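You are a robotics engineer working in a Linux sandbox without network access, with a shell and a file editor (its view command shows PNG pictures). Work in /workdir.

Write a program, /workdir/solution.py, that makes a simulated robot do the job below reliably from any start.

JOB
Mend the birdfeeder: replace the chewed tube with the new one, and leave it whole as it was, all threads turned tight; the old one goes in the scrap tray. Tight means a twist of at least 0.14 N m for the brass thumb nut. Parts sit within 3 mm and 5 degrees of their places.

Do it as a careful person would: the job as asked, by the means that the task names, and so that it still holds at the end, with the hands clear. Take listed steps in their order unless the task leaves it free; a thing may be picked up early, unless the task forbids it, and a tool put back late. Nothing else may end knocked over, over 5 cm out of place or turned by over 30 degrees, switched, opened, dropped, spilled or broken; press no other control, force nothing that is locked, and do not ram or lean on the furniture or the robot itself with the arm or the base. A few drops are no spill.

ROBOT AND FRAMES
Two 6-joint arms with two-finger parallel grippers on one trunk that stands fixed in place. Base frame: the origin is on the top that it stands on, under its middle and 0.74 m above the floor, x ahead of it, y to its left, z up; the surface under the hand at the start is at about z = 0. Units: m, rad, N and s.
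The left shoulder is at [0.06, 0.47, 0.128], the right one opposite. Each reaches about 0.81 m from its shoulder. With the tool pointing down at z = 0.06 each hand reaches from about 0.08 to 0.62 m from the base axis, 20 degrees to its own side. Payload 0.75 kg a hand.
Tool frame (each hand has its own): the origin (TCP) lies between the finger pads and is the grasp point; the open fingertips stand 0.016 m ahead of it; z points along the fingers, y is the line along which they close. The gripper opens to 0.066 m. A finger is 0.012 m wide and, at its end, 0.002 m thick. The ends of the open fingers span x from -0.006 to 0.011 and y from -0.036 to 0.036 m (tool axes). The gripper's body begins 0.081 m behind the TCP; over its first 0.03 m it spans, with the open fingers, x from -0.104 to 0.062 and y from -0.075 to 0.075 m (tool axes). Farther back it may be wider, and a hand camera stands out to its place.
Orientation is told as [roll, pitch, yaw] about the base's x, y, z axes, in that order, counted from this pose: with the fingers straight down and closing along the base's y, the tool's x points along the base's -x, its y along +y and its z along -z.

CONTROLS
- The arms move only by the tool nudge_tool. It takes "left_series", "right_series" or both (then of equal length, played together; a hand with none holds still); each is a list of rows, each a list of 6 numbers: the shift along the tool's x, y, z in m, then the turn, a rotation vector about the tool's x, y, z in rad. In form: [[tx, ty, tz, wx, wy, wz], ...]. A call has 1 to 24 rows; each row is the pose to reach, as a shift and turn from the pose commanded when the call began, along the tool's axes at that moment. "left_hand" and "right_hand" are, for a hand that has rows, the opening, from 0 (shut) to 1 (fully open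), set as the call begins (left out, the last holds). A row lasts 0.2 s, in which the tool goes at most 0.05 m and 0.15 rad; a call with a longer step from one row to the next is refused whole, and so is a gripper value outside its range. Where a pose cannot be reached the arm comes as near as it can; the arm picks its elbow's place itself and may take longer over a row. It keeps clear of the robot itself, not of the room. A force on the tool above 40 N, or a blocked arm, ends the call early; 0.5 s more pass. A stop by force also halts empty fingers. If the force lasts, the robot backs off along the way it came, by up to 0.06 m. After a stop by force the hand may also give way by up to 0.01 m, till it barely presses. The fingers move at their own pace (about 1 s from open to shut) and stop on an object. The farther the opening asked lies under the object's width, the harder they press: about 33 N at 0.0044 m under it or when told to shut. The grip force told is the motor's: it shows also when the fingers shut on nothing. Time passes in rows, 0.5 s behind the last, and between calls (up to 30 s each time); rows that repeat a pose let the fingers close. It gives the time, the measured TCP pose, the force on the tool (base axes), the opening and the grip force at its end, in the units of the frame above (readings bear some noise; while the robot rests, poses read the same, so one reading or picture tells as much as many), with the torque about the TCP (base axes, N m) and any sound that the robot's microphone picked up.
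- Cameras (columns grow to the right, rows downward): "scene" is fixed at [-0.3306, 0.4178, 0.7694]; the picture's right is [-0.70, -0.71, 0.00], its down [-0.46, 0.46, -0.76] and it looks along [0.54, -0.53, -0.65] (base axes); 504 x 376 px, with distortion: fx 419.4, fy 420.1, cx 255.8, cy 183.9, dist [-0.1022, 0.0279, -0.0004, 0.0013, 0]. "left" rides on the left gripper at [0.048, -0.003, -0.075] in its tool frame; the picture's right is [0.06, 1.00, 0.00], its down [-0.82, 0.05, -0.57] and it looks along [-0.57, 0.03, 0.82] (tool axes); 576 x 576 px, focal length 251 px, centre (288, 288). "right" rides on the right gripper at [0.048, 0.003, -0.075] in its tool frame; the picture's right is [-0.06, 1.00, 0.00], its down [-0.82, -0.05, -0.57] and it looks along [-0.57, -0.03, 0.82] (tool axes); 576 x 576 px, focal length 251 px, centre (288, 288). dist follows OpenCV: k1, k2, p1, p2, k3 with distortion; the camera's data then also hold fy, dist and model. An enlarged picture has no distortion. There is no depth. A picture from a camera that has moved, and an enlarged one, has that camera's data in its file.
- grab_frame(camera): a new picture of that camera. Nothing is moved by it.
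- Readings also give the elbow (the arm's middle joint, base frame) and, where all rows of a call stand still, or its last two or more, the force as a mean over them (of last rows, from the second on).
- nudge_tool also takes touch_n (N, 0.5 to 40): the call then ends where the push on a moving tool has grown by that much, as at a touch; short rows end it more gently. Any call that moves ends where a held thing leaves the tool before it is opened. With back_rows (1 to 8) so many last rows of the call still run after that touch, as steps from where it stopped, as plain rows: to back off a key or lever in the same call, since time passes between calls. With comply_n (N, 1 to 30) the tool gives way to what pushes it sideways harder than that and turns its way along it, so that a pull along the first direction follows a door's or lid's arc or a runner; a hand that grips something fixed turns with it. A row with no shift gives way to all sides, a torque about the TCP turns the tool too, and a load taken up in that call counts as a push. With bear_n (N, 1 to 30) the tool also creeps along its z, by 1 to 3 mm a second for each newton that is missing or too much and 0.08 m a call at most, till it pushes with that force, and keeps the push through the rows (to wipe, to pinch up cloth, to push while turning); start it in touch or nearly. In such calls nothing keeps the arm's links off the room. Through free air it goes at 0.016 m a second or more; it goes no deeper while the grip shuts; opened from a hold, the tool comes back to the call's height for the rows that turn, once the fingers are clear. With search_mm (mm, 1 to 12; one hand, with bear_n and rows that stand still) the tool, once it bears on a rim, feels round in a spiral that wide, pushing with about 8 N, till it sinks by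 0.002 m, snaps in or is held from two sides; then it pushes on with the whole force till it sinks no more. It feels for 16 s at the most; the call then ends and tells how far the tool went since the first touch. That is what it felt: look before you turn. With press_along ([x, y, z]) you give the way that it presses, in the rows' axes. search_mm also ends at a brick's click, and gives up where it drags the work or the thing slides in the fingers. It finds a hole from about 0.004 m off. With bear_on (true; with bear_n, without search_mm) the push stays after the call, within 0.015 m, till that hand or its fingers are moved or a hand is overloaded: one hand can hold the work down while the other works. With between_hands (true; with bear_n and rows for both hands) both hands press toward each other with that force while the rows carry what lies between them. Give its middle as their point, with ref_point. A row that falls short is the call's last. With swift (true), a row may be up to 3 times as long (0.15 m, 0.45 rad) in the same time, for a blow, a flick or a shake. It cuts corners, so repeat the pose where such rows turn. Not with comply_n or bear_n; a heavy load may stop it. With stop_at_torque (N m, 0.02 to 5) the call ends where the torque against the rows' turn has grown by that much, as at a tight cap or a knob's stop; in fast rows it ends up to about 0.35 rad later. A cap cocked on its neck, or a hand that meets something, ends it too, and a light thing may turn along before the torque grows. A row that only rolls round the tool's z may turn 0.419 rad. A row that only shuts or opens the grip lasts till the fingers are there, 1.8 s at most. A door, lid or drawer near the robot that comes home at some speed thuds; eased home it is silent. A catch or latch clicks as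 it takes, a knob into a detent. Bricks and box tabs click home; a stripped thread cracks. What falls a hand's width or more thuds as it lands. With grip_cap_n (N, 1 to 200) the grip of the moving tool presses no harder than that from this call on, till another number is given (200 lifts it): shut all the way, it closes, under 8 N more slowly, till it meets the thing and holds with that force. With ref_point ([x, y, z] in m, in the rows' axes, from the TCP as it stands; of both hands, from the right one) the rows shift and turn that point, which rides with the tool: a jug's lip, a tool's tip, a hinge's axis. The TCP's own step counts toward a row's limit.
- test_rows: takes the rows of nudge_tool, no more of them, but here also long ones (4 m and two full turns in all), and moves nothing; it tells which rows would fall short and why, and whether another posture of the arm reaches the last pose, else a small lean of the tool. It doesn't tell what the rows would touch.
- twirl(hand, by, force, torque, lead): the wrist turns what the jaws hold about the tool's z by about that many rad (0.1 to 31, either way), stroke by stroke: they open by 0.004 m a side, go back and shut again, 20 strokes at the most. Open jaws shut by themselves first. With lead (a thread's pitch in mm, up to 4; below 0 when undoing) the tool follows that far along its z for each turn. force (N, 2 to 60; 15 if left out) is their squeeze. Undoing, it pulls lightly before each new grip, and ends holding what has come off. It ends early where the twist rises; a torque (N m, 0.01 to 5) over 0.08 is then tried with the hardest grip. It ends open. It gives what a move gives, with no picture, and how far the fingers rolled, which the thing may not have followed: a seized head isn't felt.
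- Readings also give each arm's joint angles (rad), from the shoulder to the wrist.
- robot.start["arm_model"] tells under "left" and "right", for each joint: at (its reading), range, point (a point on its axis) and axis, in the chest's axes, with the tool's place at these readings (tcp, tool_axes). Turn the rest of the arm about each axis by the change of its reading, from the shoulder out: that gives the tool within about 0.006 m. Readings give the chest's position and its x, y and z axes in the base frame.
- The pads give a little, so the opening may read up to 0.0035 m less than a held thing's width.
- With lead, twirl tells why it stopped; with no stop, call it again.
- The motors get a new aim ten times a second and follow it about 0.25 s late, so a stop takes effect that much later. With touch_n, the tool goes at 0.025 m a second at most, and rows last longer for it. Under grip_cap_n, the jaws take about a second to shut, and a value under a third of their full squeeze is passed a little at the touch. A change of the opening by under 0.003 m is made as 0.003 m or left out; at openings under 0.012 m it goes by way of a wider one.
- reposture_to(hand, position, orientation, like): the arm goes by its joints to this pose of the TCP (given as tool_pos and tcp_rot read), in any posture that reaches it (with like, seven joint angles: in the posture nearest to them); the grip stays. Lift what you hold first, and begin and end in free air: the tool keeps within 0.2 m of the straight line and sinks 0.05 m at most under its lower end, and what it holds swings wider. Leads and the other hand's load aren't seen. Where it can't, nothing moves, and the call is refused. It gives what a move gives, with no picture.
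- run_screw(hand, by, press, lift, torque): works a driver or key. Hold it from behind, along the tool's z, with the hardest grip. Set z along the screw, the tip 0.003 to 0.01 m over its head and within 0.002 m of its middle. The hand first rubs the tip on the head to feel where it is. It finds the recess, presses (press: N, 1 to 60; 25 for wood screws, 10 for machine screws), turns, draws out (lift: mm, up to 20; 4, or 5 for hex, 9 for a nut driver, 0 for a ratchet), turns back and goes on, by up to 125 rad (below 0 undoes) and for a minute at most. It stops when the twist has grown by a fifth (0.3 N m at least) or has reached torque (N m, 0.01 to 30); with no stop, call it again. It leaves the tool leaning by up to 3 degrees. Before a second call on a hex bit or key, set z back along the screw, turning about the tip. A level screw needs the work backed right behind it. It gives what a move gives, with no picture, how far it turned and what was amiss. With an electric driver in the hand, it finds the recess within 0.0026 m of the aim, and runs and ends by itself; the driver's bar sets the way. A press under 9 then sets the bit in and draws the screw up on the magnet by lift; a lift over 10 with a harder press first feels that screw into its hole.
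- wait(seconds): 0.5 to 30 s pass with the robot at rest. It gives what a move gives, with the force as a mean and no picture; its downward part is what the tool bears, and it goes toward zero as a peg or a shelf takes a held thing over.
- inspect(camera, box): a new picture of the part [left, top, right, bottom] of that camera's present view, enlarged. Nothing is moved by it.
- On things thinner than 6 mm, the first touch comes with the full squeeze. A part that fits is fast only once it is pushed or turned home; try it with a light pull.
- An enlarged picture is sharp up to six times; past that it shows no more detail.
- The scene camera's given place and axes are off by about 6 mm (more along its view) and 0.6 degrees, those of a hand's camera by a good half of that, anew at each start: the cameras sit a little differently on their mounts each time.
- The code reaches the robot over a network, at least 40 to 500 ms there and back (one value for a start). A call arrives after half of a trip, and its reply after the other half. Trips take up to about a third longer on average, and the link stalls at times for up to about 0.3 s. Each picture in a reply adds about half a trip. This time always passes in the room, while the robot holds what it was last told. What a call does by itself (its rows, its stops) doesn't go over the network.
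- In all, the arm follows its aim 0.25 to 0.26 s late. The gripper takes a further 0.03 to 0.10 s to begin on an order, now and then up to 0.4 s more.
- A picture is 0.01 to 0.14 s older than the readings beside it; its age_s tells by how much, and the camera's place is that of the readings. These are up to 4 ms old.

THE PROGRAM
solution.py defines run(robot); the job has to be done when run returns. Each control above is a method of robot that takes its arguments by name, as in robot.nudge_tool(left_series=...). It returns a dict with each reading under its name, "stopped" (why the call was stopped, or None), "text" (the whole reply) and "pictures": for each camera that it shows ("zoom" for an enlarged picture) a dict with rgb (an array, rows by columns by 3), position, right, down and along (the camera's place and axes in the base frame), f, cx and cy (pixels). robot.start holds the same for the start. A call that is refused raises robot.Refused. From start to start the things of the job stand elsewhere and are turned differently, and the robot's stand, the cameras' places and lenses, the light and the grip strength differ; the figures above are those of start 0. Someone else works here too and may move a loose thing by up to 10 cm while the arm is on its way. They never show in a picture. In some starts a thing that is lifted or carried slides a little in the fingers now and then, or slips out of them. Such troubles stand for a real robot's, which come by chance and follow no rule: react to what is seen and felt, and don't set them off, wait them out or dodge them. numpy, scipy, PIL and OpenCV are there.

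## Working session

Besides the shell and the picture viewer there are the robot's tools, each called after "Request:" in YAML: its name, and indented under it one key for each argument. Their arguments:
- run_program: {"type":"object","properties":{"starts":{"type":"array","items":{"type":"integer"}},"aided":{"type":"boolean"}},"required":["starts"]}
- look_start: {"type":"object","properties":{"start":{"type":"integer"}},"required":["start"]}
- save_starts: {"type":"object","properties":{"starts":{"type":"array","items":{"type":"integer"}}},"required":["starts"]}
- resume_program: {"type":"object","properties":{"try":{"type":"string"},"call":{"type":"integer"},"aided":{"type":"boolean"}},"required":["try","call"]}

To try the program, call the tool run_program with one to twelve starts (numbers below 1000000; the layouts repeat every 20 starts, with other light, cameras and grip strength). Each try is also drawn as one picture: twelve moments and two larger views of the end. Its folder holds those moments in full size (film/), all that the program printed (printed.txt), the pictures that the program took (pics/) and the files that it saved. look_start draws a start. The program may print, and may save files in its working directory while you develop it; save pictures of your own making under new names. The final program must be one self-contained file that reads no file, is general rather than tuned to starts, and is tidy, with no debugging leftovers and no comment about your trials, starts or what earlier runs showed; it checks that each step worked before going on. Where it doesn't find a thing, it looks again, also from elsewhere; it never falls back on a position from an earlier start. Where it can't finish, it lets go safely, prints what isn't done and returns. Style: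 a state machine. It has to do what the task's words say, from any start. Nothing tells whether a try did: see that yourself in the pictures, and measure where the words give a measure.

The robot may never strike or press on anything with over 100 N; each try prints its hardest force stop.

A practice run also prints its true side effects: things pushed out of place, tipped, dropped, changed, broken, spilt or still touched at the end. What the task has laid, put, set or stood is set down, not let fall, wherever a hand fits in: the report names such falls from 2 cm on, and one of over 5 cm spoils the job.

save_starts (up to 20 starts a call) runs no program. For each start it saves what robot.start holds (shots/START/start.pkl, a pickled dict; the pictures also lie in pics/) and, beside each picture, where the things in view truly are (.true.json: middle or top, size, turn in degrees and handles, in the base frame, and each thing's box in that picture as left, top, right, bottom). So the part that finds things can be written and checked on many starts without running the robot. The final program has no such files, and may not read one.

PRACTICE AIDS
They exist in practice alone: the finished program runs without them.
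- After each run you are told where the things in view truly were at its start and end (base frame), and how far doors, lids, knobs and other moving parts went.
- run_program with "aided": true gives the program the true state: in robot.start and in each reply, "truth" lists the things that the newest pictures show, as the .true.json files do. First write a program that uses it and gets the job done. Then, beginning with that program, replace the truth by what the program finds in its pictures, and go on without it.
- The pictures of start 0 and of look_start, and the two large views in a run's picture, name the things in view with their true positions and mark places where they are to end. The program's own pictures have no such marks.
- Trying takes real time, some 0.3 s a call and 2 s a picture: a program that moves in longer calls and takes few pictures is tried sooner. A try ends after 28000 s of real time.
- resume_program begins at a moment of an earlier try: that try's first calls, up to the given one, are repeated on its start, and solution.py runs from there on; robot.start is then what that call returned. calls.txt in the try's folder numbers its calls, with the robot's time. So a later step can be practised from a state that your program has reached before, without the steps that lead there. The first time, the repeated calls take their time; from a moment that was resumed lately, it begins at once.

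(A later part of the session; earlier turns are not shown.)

View /workdir/pics/sheet0.png

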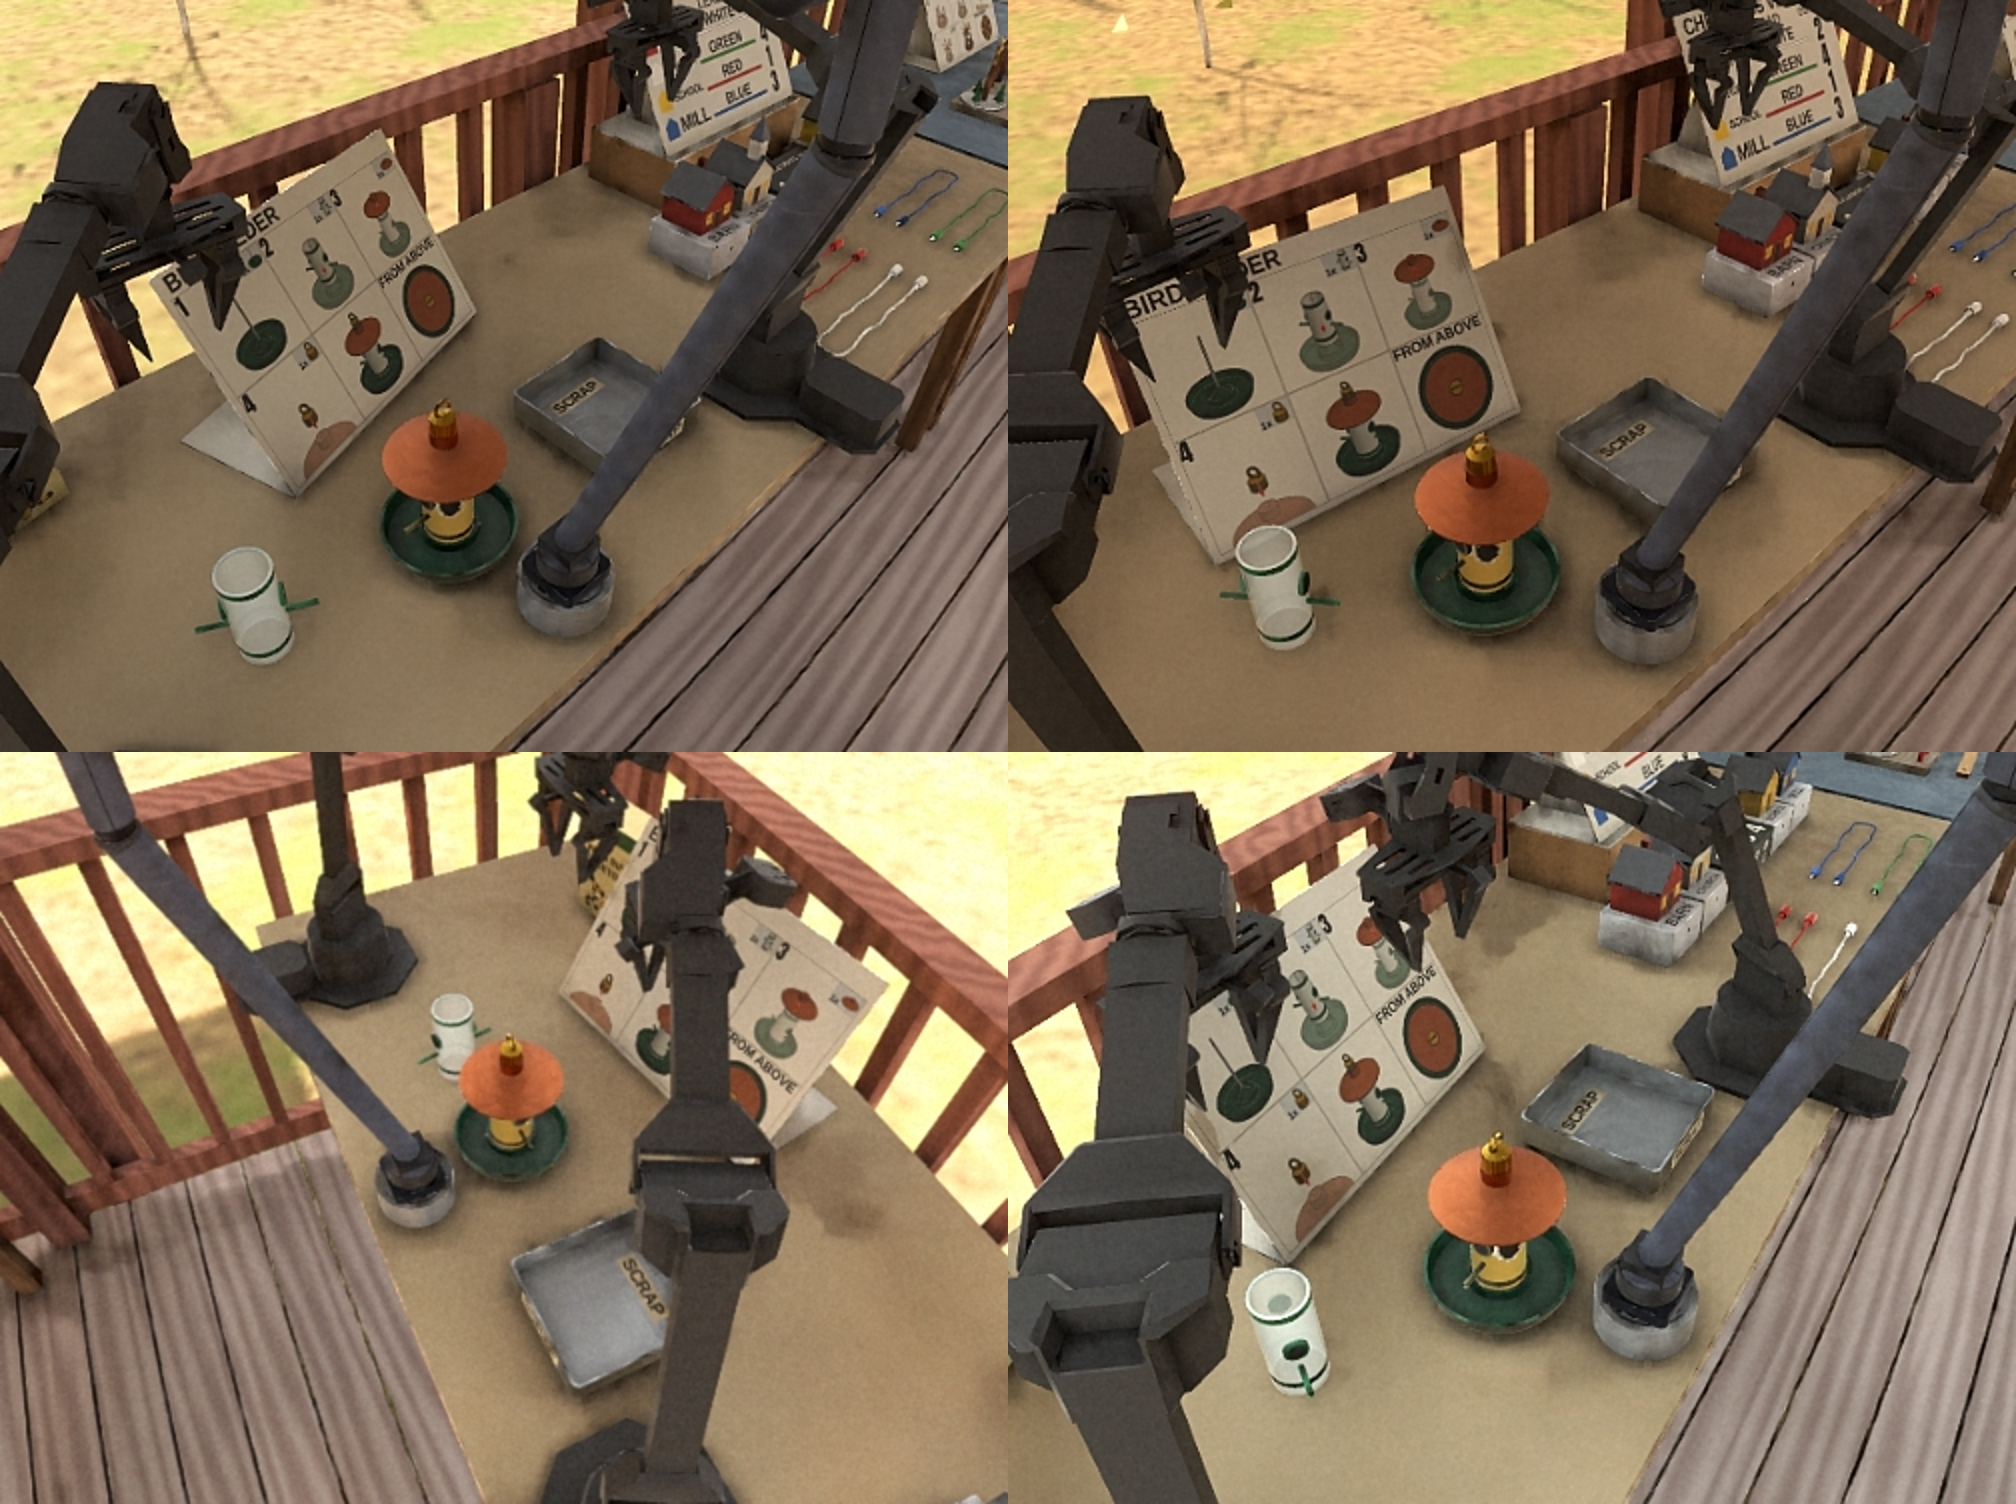

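View /workdir/pics/sheet1.png

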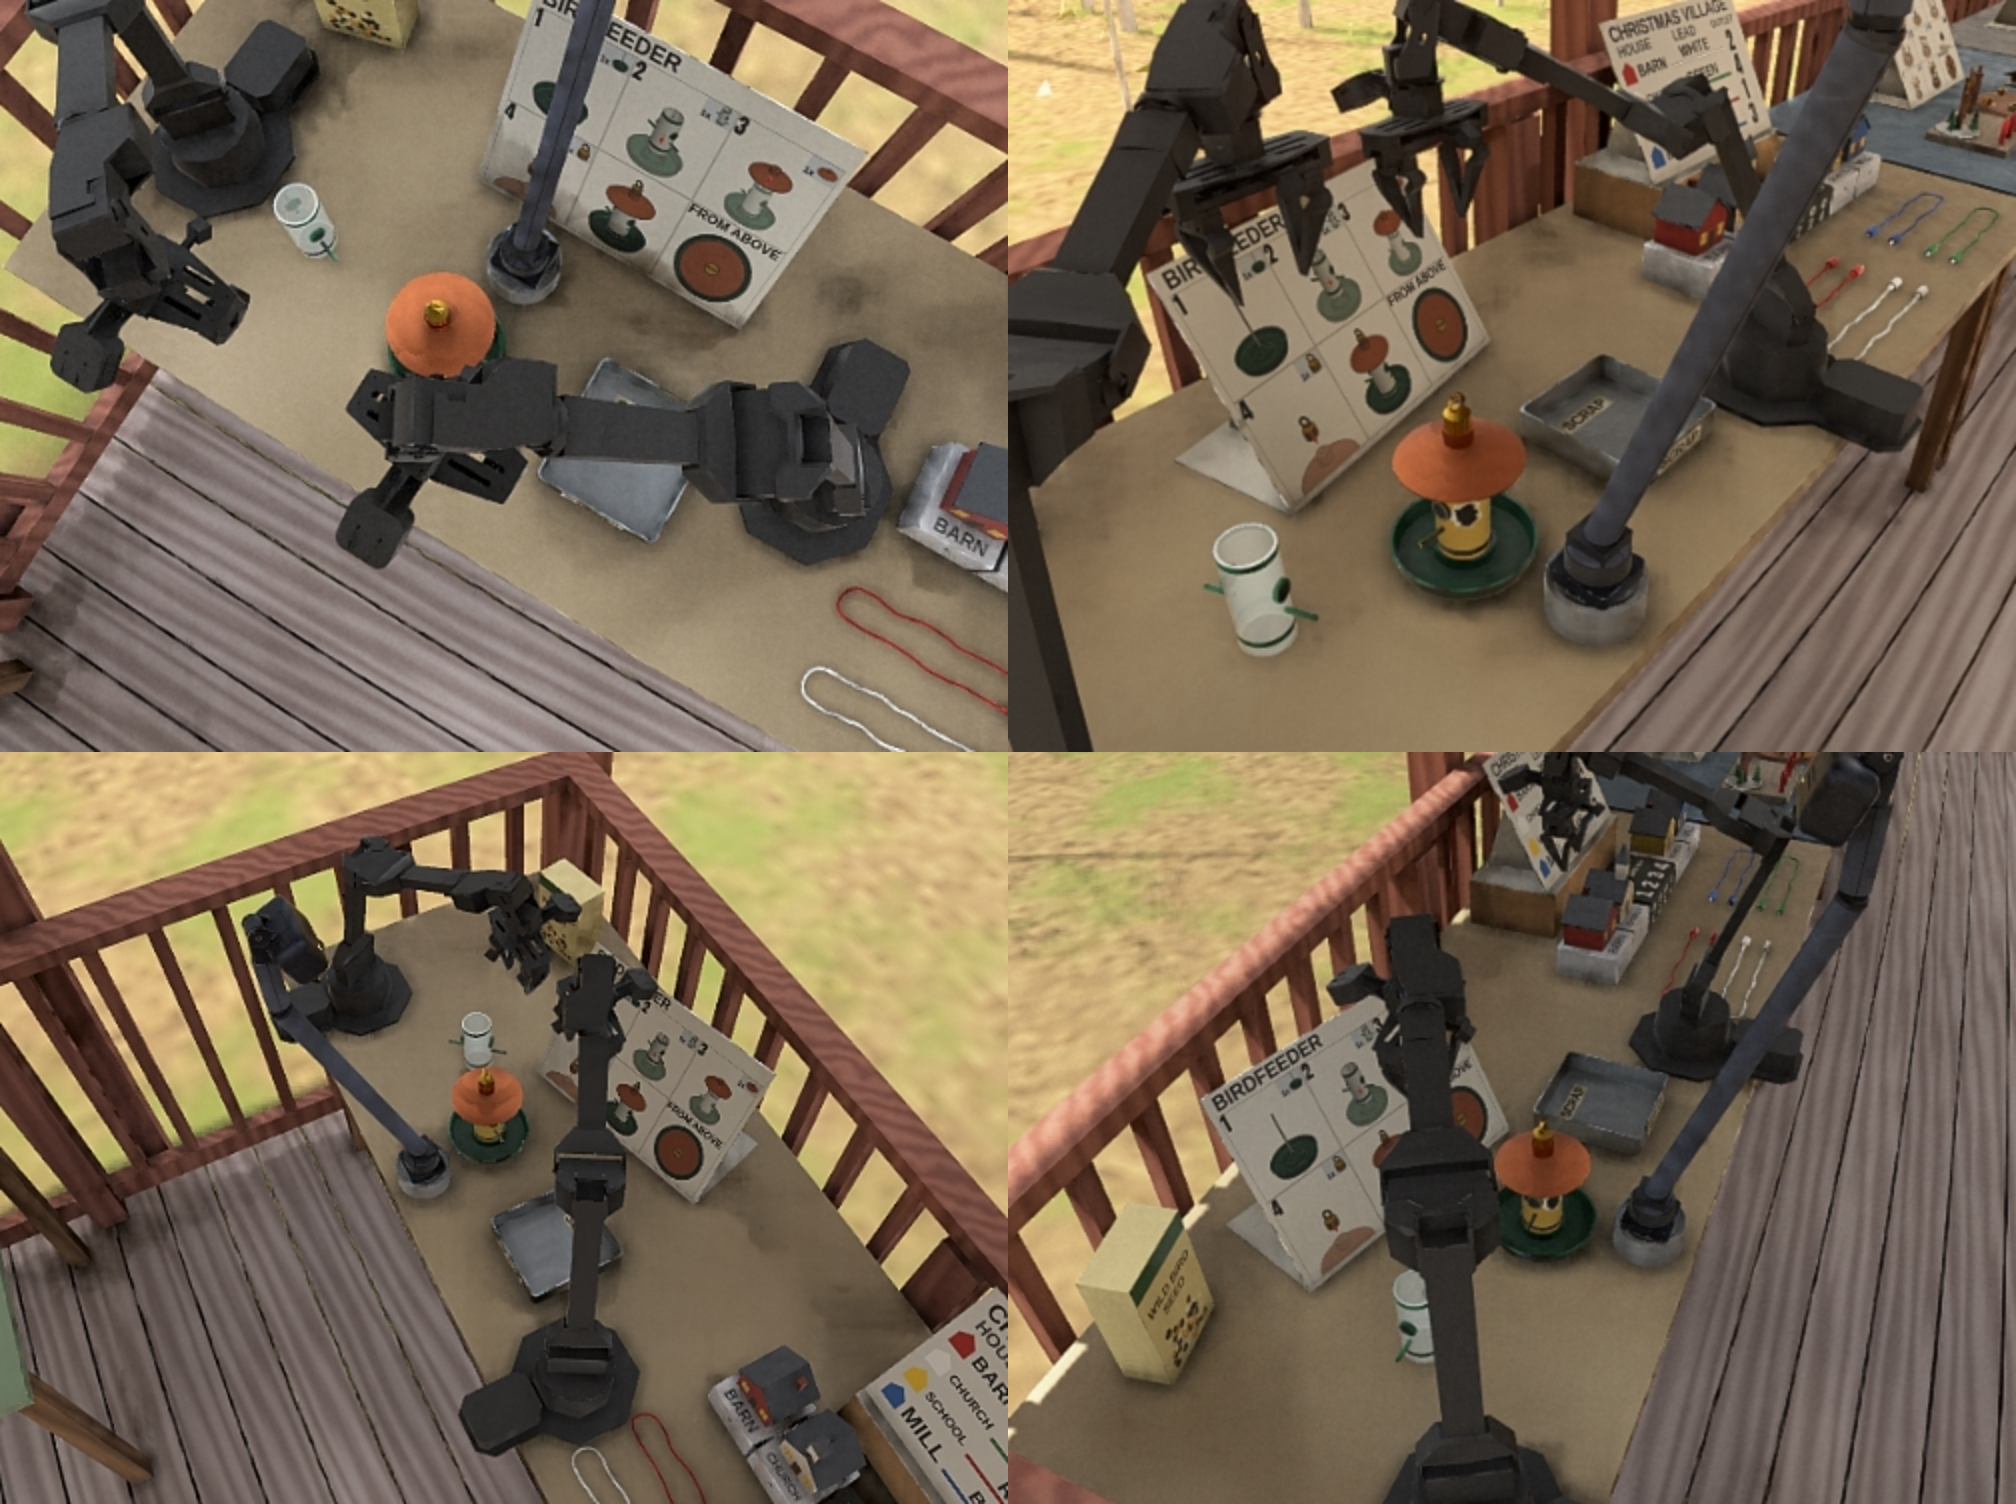

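View /workdir/pics/sheet4.png

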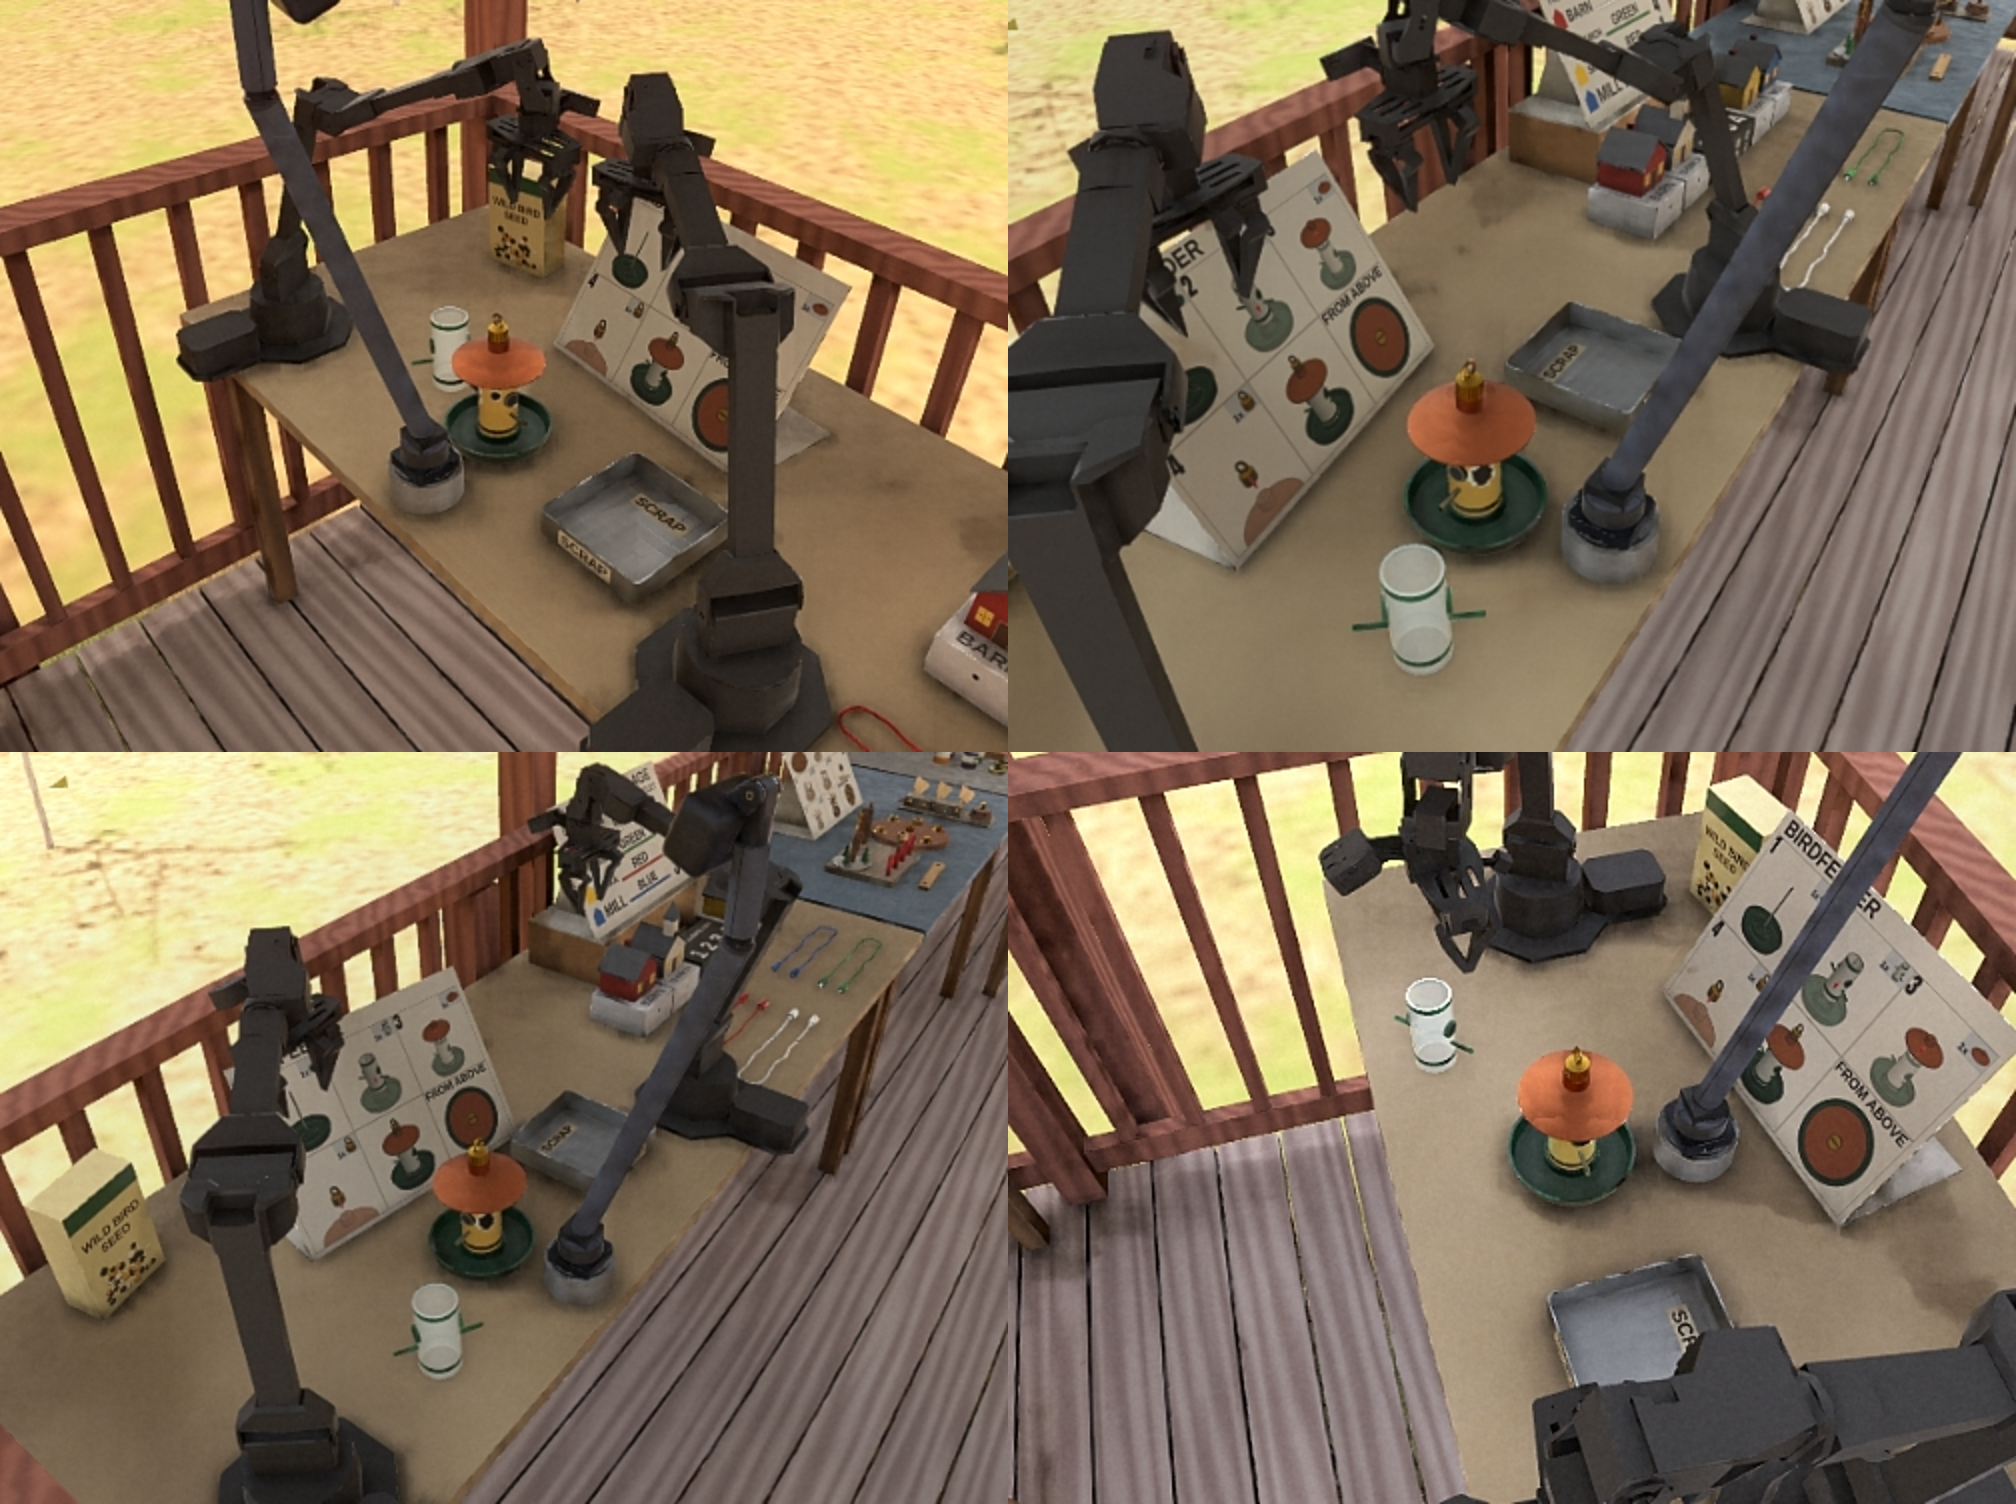

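```bash
mkdir -p /workdir/dev && cd /workdir/dev && cat > lib0.py <<'EOF'
import numpy as np, pickle, cv2, time
from scipy.spatial.transform import Rotation as Rot
np.set_printoptions(precision=4, suppress=True, linewidth=200)
R0=np.diag([-1.,1,-1])
def rpy2R(r): return Rot.from_euler('xyz',r).as_matrix()@R0
def R2rpy(R): return Rot.from_matrix(R@R0).as_euler('xyz')
class B:
    def __init__(s,robot):
        s.r=robot; s.last=robot.start; s.log=[]
        s.cmd={h:s.pose(h) for h in('left','right')}
    def pose(s,h): return np.array(s.last[h+'_tool_pos']),rpy2R(s.last[h+'_tcp_rot'])
    def call(s,name,**k):
        o=getattr(s.r,name)(**k)
        if 'left_tool_pos' in o or 'right_tool_pos' in o: s.last={**s.last,**o}
        return o
    def show(s,h,tag=''):
        l=s.last
        print(tag,h,'t',l['time_s'],'p',l[h+'_tool_pos'],'cmd',s.cmd[h][0],'rot',l[h+'_tcp_rot'],'F',l[h+'_force'],'T',l[h+'_ft_torque'],'gap',l[h+'_finger_gap'],l[h+'_gripper_force'],'q',l[h+'_joint angles'],l['stopped'])
    def go(s,h,p,R=None,step=0.04,hold=0,grip=None,**k):
        p0,Ra=s.cmd[h]; R=Ra if R is None else R; p=np.array(p,float)
        d=Ra.T@(p-p0); w=Rot.from_matrix(Ra.T@R).as_rotvec()
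        n=int(max(1,np.ceil(np.linalg.norm(d)/step),np.ceil(np.linalg.norm(w)/0.14)))
        if n+hold>24:
            s.go(h,(p+p0)/2,Ra@Rot.from_rotvec(w/2).as_matrix(),step,0,grip,**k); return s.go(h,p,R,step,hold,grip,**k)
        rows=[list(np.r_[d,w]*min(1,(i+1)/n)) for i in range(n+hold)]
        if grip is not None: k[h+'_hand']=grip
        o=s.call('nudge_tool',**{h+'_series':rows},**k)
        s.cmd[h]=(p,R)
        if o['stopped']: s.cmd[h]=s.pose(h)
        return o
    def snap(s,cam,tag,box=None):
        o=s.call('grab_frame',camera=cam) if box is None else s.call('inspect',camera=cam,box=[int(b) for b in box])
        pic=list(o['pictures'].values())[0]
        s.log.append(dict(tag=tag,cam=cam,pic=pic,truth=o.get('truth'),read={k:v for k,v in s.last.items() if k not in('pictures','text','truth')}))
        return o
    def save(s): pickle.dump(s.log,open('log.pkl','wb'))
def proj(pic,P):
    d=np.asarray(P)-pic['position']
    z=d@pic['along']
    return np.stack([pic['cx']+pic['f']*(d@pic['right'])/z,pic['cy']+pic['f']*(d@pic['down'])/z],-1)
EOF
cat > e1.py <<'EOF'
def run(robot):
    b=B(robot)
    print(robot.start.get('truth'))
    o=b.snap('scene','leaf',[70,60,250,250]); print(o['text'],list(o.keys()),{k:(v if k!='rgb' else v.shape) for k,v in o['pictures']['zoom'].items()})
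    b.snap('scene','feeder',[175,195,275,295])
    o=b.go('left',[0.15,0.13,0.27],rpy2R([0,0,-1.36])); print(o['text'],list(o['pictures'].keys()))
    b.show('left')
    o=b.snap('left','l1'); print(o['text'],list(o.keys()))
    c=proj(o['pictures']['left'],[0.15,0.03,0.17])
    o=b.snap('left','l1z',[c[0]-48,c[1]-48,c[0]+48,c[1]+48]); print(o['text'],{k:(v if k!='rgb' else v.shape) for k,v in o['pictures']['zoom'].items()})
    b.go('left',[0.15,0.03,0.27]); b.show('left'); b.snap('left','l2')
    b.go('left',[0.15,0.03,0.24]); b.show('left'); b.snap('left','l3')
    b.go('left',[0.15,0.03,0.27],rpy2R([0,0,0])); b.show('left'); b.snap('left','l4')
    b.go('left',[0.17,0.26,0.22],rpy2R([0,0,-0.45])); b.show('left'); b.snap('left','l5')
    b.go('right',[0.15,-0.16,0.25],rpy2R([0,0,1.39])); b.show('right'); b.snap('right','r1')
    b.go('right',[0.13,-0.10,0.15],rpy2R([0,-0.6,1.39])); b.show('right'); o=b.snap('right','r2')
    c=proj(o['pictures']['right'],[0.15,0.03,0.17])
    o=b.snap('right','r2z',[c[0]-60,c[1]-60,c[0]+60,c[1]+60])
    b.go('right',[0.13,-0.10,0.15],grip=0,hold=5); b.show('right'); o=b.snap('right','r3')
    b.save()
EOF
cat lib0.py e1.py > ../solution.py
```

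```text
(no output)
```

Request:
run_program:
  starts: [0]
  aided: true

```text
start 0: the program ran to its end; ended at 25 s after 20 calls; force stops 0; side effects: none; picture: runs/003_start0/film.png
truly, at the start (base frame, m): new tube middle [0.173, 0.26, 0.06], turned -116.0 degrees; feeder roof middle [0.15, 0.03, 0.142], turned -90.0 degrees; brass thumb nut middle [0.15, 0.03, 0.184], turned -90.0 degrees; chewed tube middle [0.15, 0.03, 0.066], turned -90.0 degrees; scrap top [0.15, -0.24, 0.004], turned -90.0 degrees; bird seed carton middle [0.53, 0.4, 0.095], turned -78.0 degrees; feeder dish middle [0.15, 0.03, 0.086], turned -90.0 degrees; feeder leaflet middle [0.462, -0.042, 0.133], turned -73.0 degrees; scrap tray middle [0.15, -0.24, 0.02], turned -90.0 degrees
truly, at the end (base frame, m): new tube middle [0.173, 0.26, 0.06], turned -116.0 degrees; feeder roof middle [0.15, 0.03, 0.142], turned -90.0 degrees; brass thumb nut middle [0.15, 0.03, 0.184], turned -90.0 degrees; chewed tube middle [0.15, 0.03, 0.066], turned -90.0 degrees; scrap top [0.15, -0.24, 0.004], turned -90.0 degrees; feeder dish middle [0.15, 0.03, 0.086], turned -90.0 degrees; scrap tray middle [0.15, -0.24, 0.02], turned -90.0 degrees; feeder leaflet middle [0.462, -0.042, 0.133], turned -73.0 degrees; bird seed carton middle [0.53, 0.4, 0.095], turned -78.0 degrees
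9, -0.005, 1.707, -0.037]
left_elbow: [0.074, 0.418, 0.4289]
right_tool_pos: [0.3007, -0.4698, 0.3262]
right_tcp_rot: [0.0, 0.007, 0.005]
right_force: [-0.3, -0.4, -0.2]
right_ft_torque: [-0.03, -0.01, -0.02]
right_finger_gap: 0.0659
right_gripper_force: 0.1
right_joint angles: [0.002, -0.335, 0.0, 1.585, 0.0, 1.901, -0.003]
right_elbow: [0.017, -0.4701, 0.431]
left joints allow a turn about the tool's z of: [2.967, -2.967]
chest position: [-0.0, -0.0, 0.128]
chest axes: [[1.0, 0.0, 0.0], [0.0, 1.0, 0.0], [0.0, 0.0, 1.0]] []
 left t 3.9 p [0.1508, 0.1302, 0.2722] cmd [0.15 0.13 0.27] rot [0.007, -0.007, -1.347] F [1.0, -2.1, 4.4] T [0.18, 0.01, 0.02] gap 0.0659 0.1 q [1.312, -0.019, 0.0, 1.449, -0.005, 1.707, -0.037] None
taken ['stopped', 'text', 'taken', 'truth', 'pictures']
6.00 times; it has an f, cx and cy of its own {'position': array([0.1362, 0.1767, 0.346 ]), 'right': array([0.9613, 0.2754, 0.0048]), 'down': array([ 0.2213, -0.7827,  0.5817]), 'along': array([ 0.1639, -0.5582, -0.8134]), 'f': 1505.2, 'cx': 474.0, 'cy': 192.0, 'age_s': 0.042, 'rgb': (576, 576, 3)}
 left t 6.5 p [0.15, 0.032, 0.2703] cmd [0.15 0.03 0.27] rot [0.005, -0.003, -1.358] F [-1.5, 10.0, -7.0] T [-0.09, -0.02, -0.04] gap 0.0659 0.0 q [1.372, 0.344, 0.0, 0.958, -0.007, 1.836, 0.012] None
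 left t 8.2 p [0.1509, 0.0265, 0.2347] cmd [0.15 0.03 0.24] rot [0.007, 0.016, -1.358] F [2.9, -8.3, 4.0] T [0.11, 0.08, 0.01] gap 0.0659 0.1 q [1.372, 0.353, 0.0, 1.066, -0.007, 1.74, 0.012] None
 left t 11.6 p [0.1494, 0.0307, 0.2708] cmd [0.15 0.03 0.27] rot [0.0, -0.007, -0.005] F [-1.4, 9.4, -7.2] T [-0.18, 0.03, 0.0] gap 0.0659 0.1 q [1.372, 0.351, 0.0, 0.944, -0.005, 1.845, 1.365] None
 left t 14.3 p [0.1698, 0.255, 0.2184] cmd [0.17 0.26 0.22] rot [0.009, 0.007, -0.448] F [2.1, -4.4, 2.7] T [0.11, 0.1, -0.01] gap 0.0659 0.1 q [1.101, -0.38, 0.0, 1.986, -0.003, 1.546, 0.651] None
 right t 17.8 p [0.152, -0.1666, 0.2465] cmd [ 0.15 -0.16  0.25] rot [-0.009, 0.019, 1.377] F [-1.1, -6.8, -4.0] T [-0.22, 0.02, -0.01] gap 0.0659 0.1 q [1.283, -0.127, 0.0, 1.655, -0.01, 1.634, -0.096] None
 right t 20.2 p [0.1325, -0.0994, 0.143] cmd [ 0.13 -0.1   0.15] rot [-0.012, -0.566, 1.393] F [1.7, 4.8, 1.8] T [-0.14, 0.03, -0.01] gap 0.0659 0.0 q [1.381, -0.208, 0.0, 2.197, -0.012, 0.585, 0.0] None
 right t 24.3 p [0.131, -0.0985, 0.1415] cmd [ 0.13 -0.1   0.15] rot [-0.008, -0.577, 1.396] F [-0.5, 3.8, -0.3] T [0.04, -0.05, 0.06] gap 0.0 26.3 q [1.382, -0.208, 0.0, 2.21, -0.002, 0.564, -0.012] None
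```

```bash
cd /workdir; ls -R runs/003_start0 | head -60; cat runs/003_start0/calls.txt | cut -c1-200; cat > dev/mont.py <<'EOF'
import sys,pickle,numpy as np,cv2
from PIL import Image
def mont(ims,out,cols=3,size=576,tags=None):
    rows=(len(ims)+cols-1)//cols
    W=np.zeros((rows*size,cols*size,3),np.uint8)
    for i,im in enumerate(ims):
        k=size/max(im.shape[:2]); im=cv2.resize(np.ascontiguousarray(im),None,fx=k,fy=k,interpolation=cv2.INTER_AREA if k<1 else cv2.INTER_CUBIC)[:size,:size].copy()
        if tags: cv2.putText(im,str(tags[i]),(4,16),0,0.55,(0,255,255),1)
        W[i//cols*size:i//cols*size+im.shape[0],i%cols*size:i%cols*size+im.shape[1]]=im
    Image.fromarray(W).save(out)
if __name__=='__main__':
    L=pickle.load(open(sys.argv[1]+'/log.pkl','rb'))
    cols=int(sys.argv[2]); size=int(sys.argv[3])
    idx=[int(a) for a in sys.argv[4:]] or range(len(L))
    mont([L[i]['pic']['rgb'] for i in idx],'/workdir/pics/m.png',cols,size,[f"{i} {L[i]['tag']}" for i in idx])
EOF
python3 dev/mont.py runs/003_start0 4 500
```

```text
runs/003_start0:
calls.txt
film
film.png
log.pkl
pics
printed.txt
solution.py

runs/003_start0/film:
00_0s.png
01_0s.png
02_7s.png
03_7s.png
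04_12s.png
05_12s.png
06_18s.png
07_18s.png
08_24s.png
09_24s.png
10_25s.png
11_25s.png

runs/003_start0/pics:
000_left.json
000_left.png
000_right.json
000_right.png
000_scene.json
000_scene.png
001_zoom.json
001_zoom.png
002_zoom.json
002_zoom.png
004_left.json
004_left.png
005_zoom.json
005_zoom.png
008_left.json
008_left.png
010_left.json
010_left.png
013_left.json
013_left.png
015_left.json
015_left.png
018_right.json
018_right.png
020_right.json
020_right.png
021_zoom.json
021_zoom.png
024_right.json
024_right.png
1 0.2 s inspect
2 0.8 s inspect
3 3.9 s nudge_tool
4 4.3 s grab_frame
5 4.9 s inspect
6 6.5 s nudge_tool
7 6.9 s grab_frame
8 8.2 s nudge_tool
9 8.5 s grab_frame
10 11.6 s nudge_tool
11 12.1 s grab_frame
12 14.3 s nudge_tool
13 14.7 s grab_frame
14 17.8 s nudge_tool
15 18.2 s grab_frame
16 20.2 s nudge_tool
17 20.7 s grab_frame
18 21.3 s inspect
19 24.3 s nudge_tool
20 24.7 s grab_frame
```

View /workdir/pics/m.png

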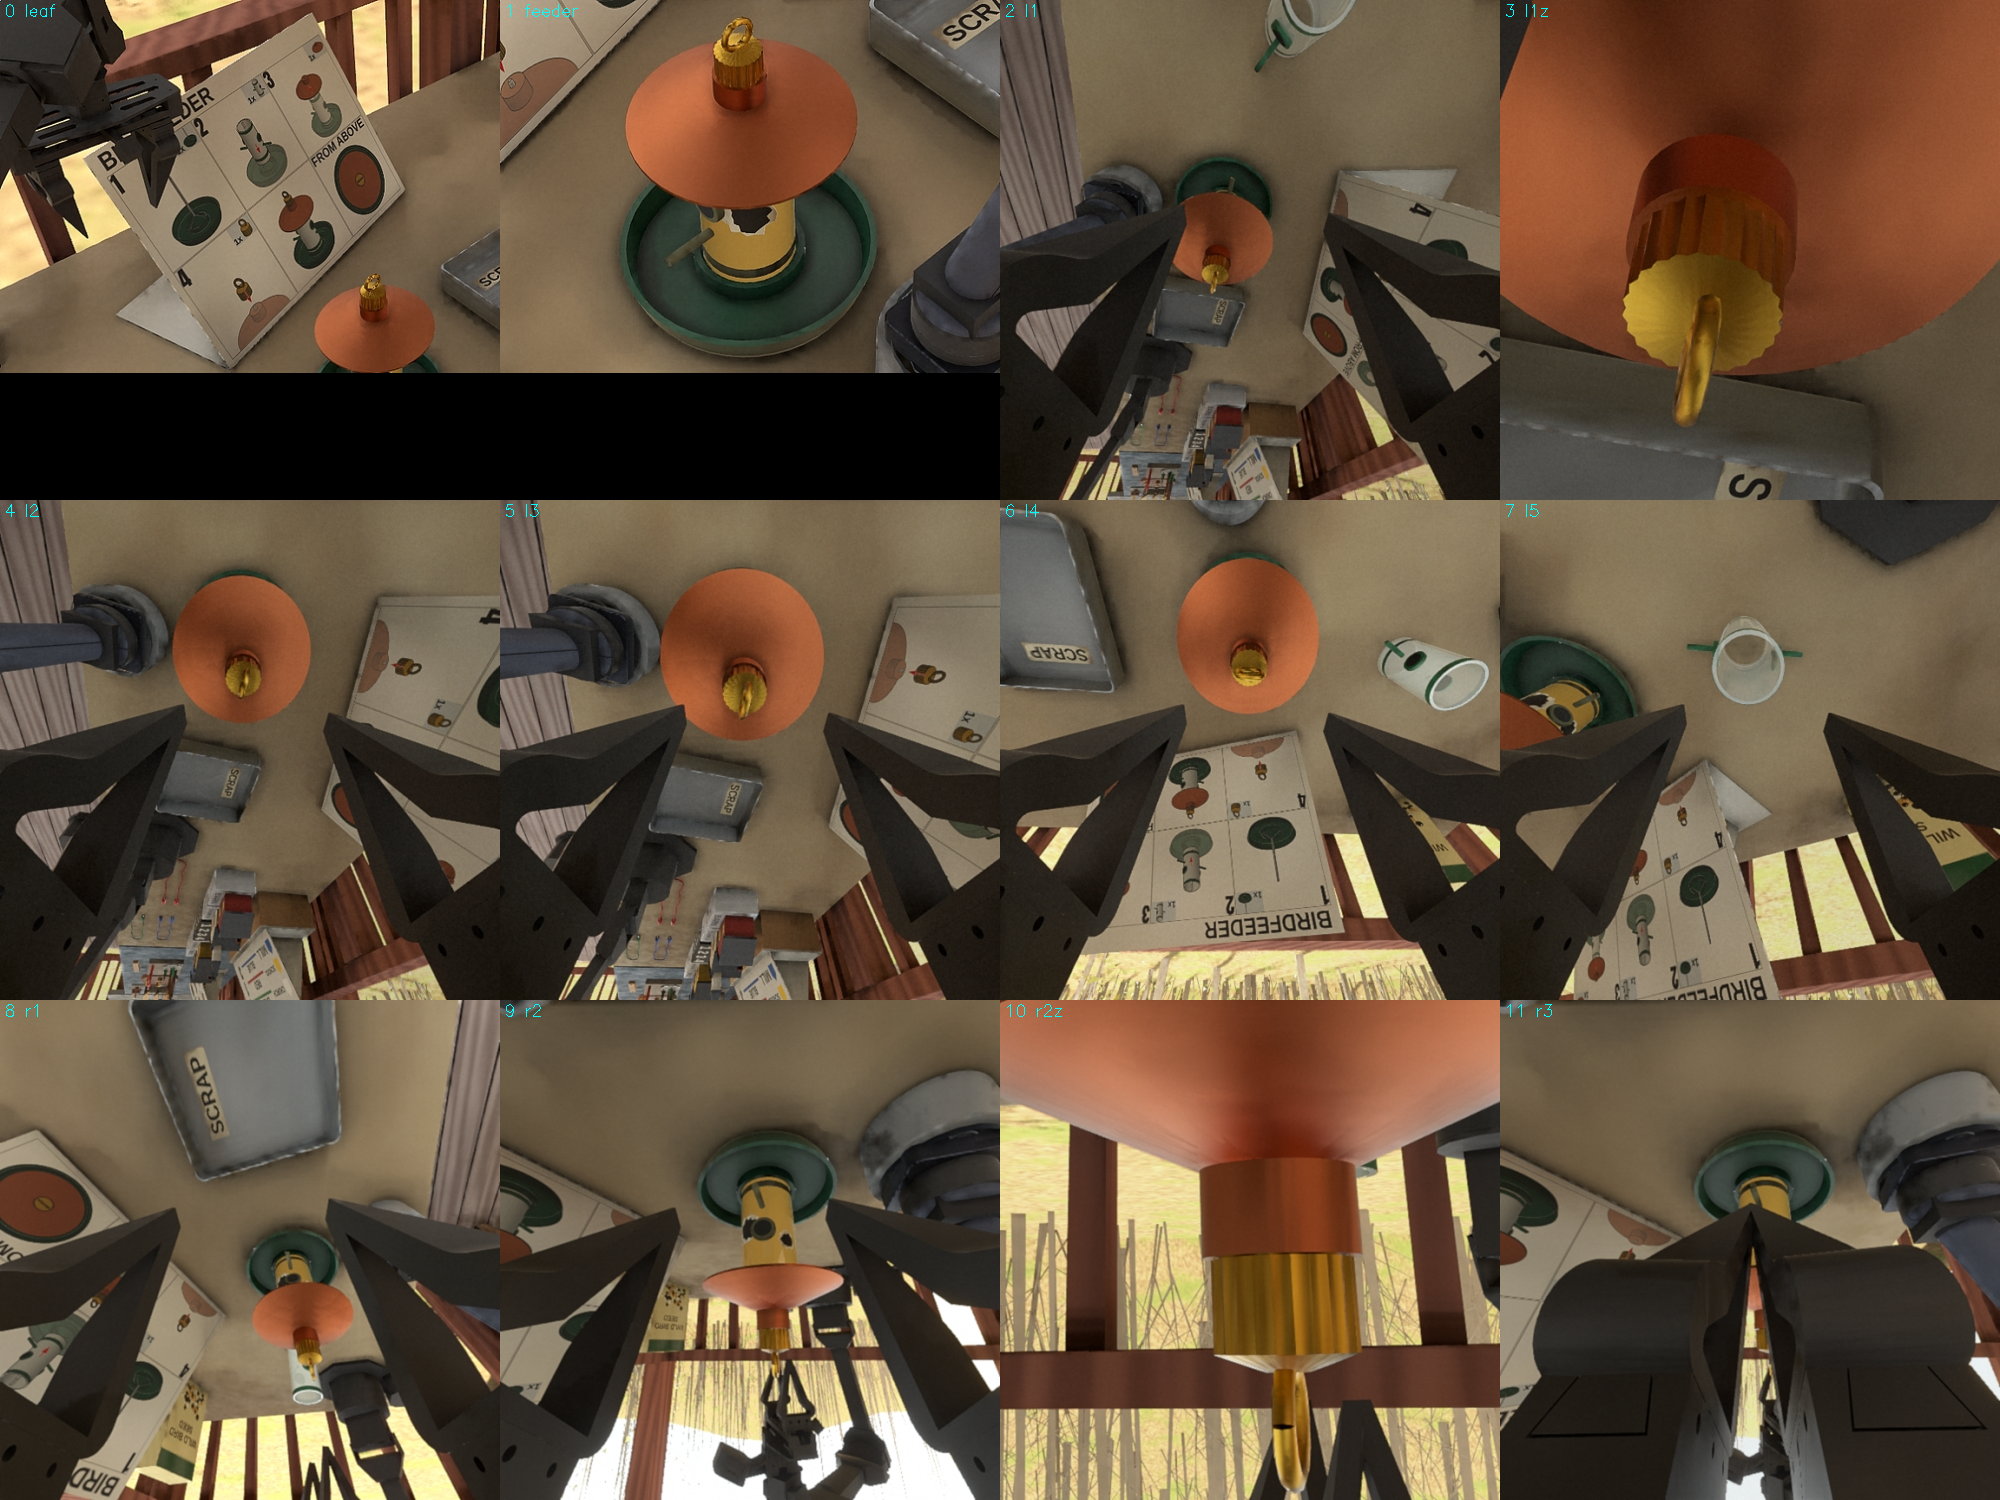

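```bash
cd /workdir/dev; cat > o1.py <<'EOF'
from lib0 import *
from mont import mont
L=pickle.load(open('../runs/003_start0/log.pkl','rb'))
ims=[]
a=np.linspace(0,2*np.pi,90)
for i in [1,2,4,6,7,8,9,10]:
    pic=L[i]['pic']; im=pic['rgb'].copy()
    for c,r,z in [((.15,.03),.078,.022),((.15,.03),.065,.122),((.15,.03),.014,.165),((.15,.03),.013,.181),((.173,.26),.027,.12),((.173,.26),.027,0)]:
        for u in proj(pic,np.c_[c[0]+r*np.cos(a),c[1]+r*np.sin(a),0*a+z]): cv2.circle(im,(int(u[0]),int(u[1])),1,(0,255,255),-1)
    h=L[i]['cam']
    if h!='scene':
        p=np.array(L[i]['read'][h+'_tool_pos']);R=rpy2R(L[i]['read'][h+'_tcp_rot'])
        for u in proj(pic,p+np.array([[x,y,.016] for x in(-.006,.006) for y in(-.033,.033)])@R.T): cv2.circle(im,(int(u[0]),int(u[1])),1,(255,0,0),-1)
    ims.append(im)
mont(ims,'../pics/m.png',4,500)
print(L[4]['truth'])
EOF
python3 o1.py; head -c 3000 ../runs/003_start0/printed.txt | tail -c 1500
```

```text
[{'name': 'new tube', 'centre': [0.173, 0.26, 0.06], 'size': [0.122, 0.056, 0.12], 'yaw': -116.0, 'tilt': 0, 'foot_top_z': [0.0, 0.12]}, {'name': 'feeder roof', 'centre': [0.15, 0.03, 0.142], 'size': [0.13, 0.13, 0.046], 'yaw': -90.0, 'tilt': 0, 'foot_top_z': [0.119, 0.165]}, {'name': 'brass thumb nut', 'centre': [0.15, 0.03, 0.184], 'size': [0.026, 0.026, 0.038], 'yaw': -90.0, 'tilt': 0, 'foot_top_z': [0.165, 0.203]}, {'name': 'chewed tube', 'centre': [0.15, 0.03, 0.066], 'size': [0.122, 0.056, 0.12], 'yaw': -90.0, 'tilt': 0, 'foot_top_z': [0.006, 0.126]}, {'name': 'scrap', 'top': [0.15, -0.24, 0.004], 'size': [0.164, 0.174], 'yaw': -90.0}, {'name': 'feeder dish', 'centre': [0.15, 0.03, 0.086], 'size': [0.156, 0.156, 0.171], 'yaw': -90.0, 'tilt': 0, 'foot_top_z': [0.0, 0.171]}, {'name': 'feeder leaflet', 'centre': [0.462, -0.042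, 0.133], 'size': [0.42, 0.193, 0.265], 'yaw': -73.0, 'tilt': 0, 'foot_top_z': [0.0, 0.265]}, {'name': 'scrap tray', 'centre': [0.15, -0.24, 0.02], 'size': [0.17, 0.18, 0.04], 'yaw': -90.0, 'tilt': 0, 'foot_top_z': [0.0, 0.04]}]
 0.5415, -0.5341, -0.6492]), 'f': 809.7, 'cx': 442.4, 'cy': 245.7, 'age_s': 0.039, 'rgb': (376, 504, 3)}
time_s: 3.9
left_tool_pos: [0.1508, 0.1302, 0.2722]
left_tcp_rot: [0.007, -0.007, -1.347]
left_force: [1.0, -2.1, 4.4]
left_ft_torque: [0.18, 0.01, 0.02]
left_finger_gap: 0.0659
left_gripper_force: 0.1
left_joint angles: [1.312, -0.019, 0.0, 1.449, -0.005, 1.707, -0.037]
left_elbow: [0.074, 0.418, 0.4289]
right_tool_pos: [0.3007, -0.4698, 0.3262]
right_tcp_rot: [0.0, 0.007, 0.005]
right_force: [-0.3, -0.4, -0.2]
right_ft_torque: [-0.03, -0.01, -0.02]
right_finger_gap: 0.0659
right_gripper_force: 0.1
right_joint angles: [0.002, -0.335, 0.0, 1.585, 0.0, 1.901, -0.003]
right_elbow: [0.017, -0.4701, 0.431]
left joints allow a turn about the tool's z of: [2.967, -2.967]
chest position: [-0.0, -0.0, 0.128]
chest axes: [[1.0, 0.0, 0.0], [0.0, 1.0, 0.0], [0.0, 0.0, 1.0]] []
 left t 3.9 p [0.1508, 0.1302, 0.2722] cmd [0.15 0.13 0.27] rot [0.007, -0.007, -1.347] F [1.0, -2.1, 4.4] T [0.18, 0.01, 0.02] gap 0.0659 0.1 q [1.312, -0.019, 0.0, 1.449, -0.005, 1.707, -0.037] None
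taken ['stopped', 'text', 'taken', 'truth', 'pictures']
6.00 times; it has an f, cx and cy of its own {'position': array([0.1362, 0.1767, 0.346 ]), 'right': array([0.9613, 0.2754, 0.0048]), 'down': array([ 0.2213, -0.7827,  0.5817]), 'along': array([ 0.1639, -0.5582, -0.8134]), 'f': 1505.2, 'cx': 474.0, 'cy': 192.0, 'age_s': 0.042, 'rgb': (576, 576, 3)}
 left t 6.5 p [0.15, 0.032, 0.2703] cmd [0.15 0.03 0.27] rot 
```

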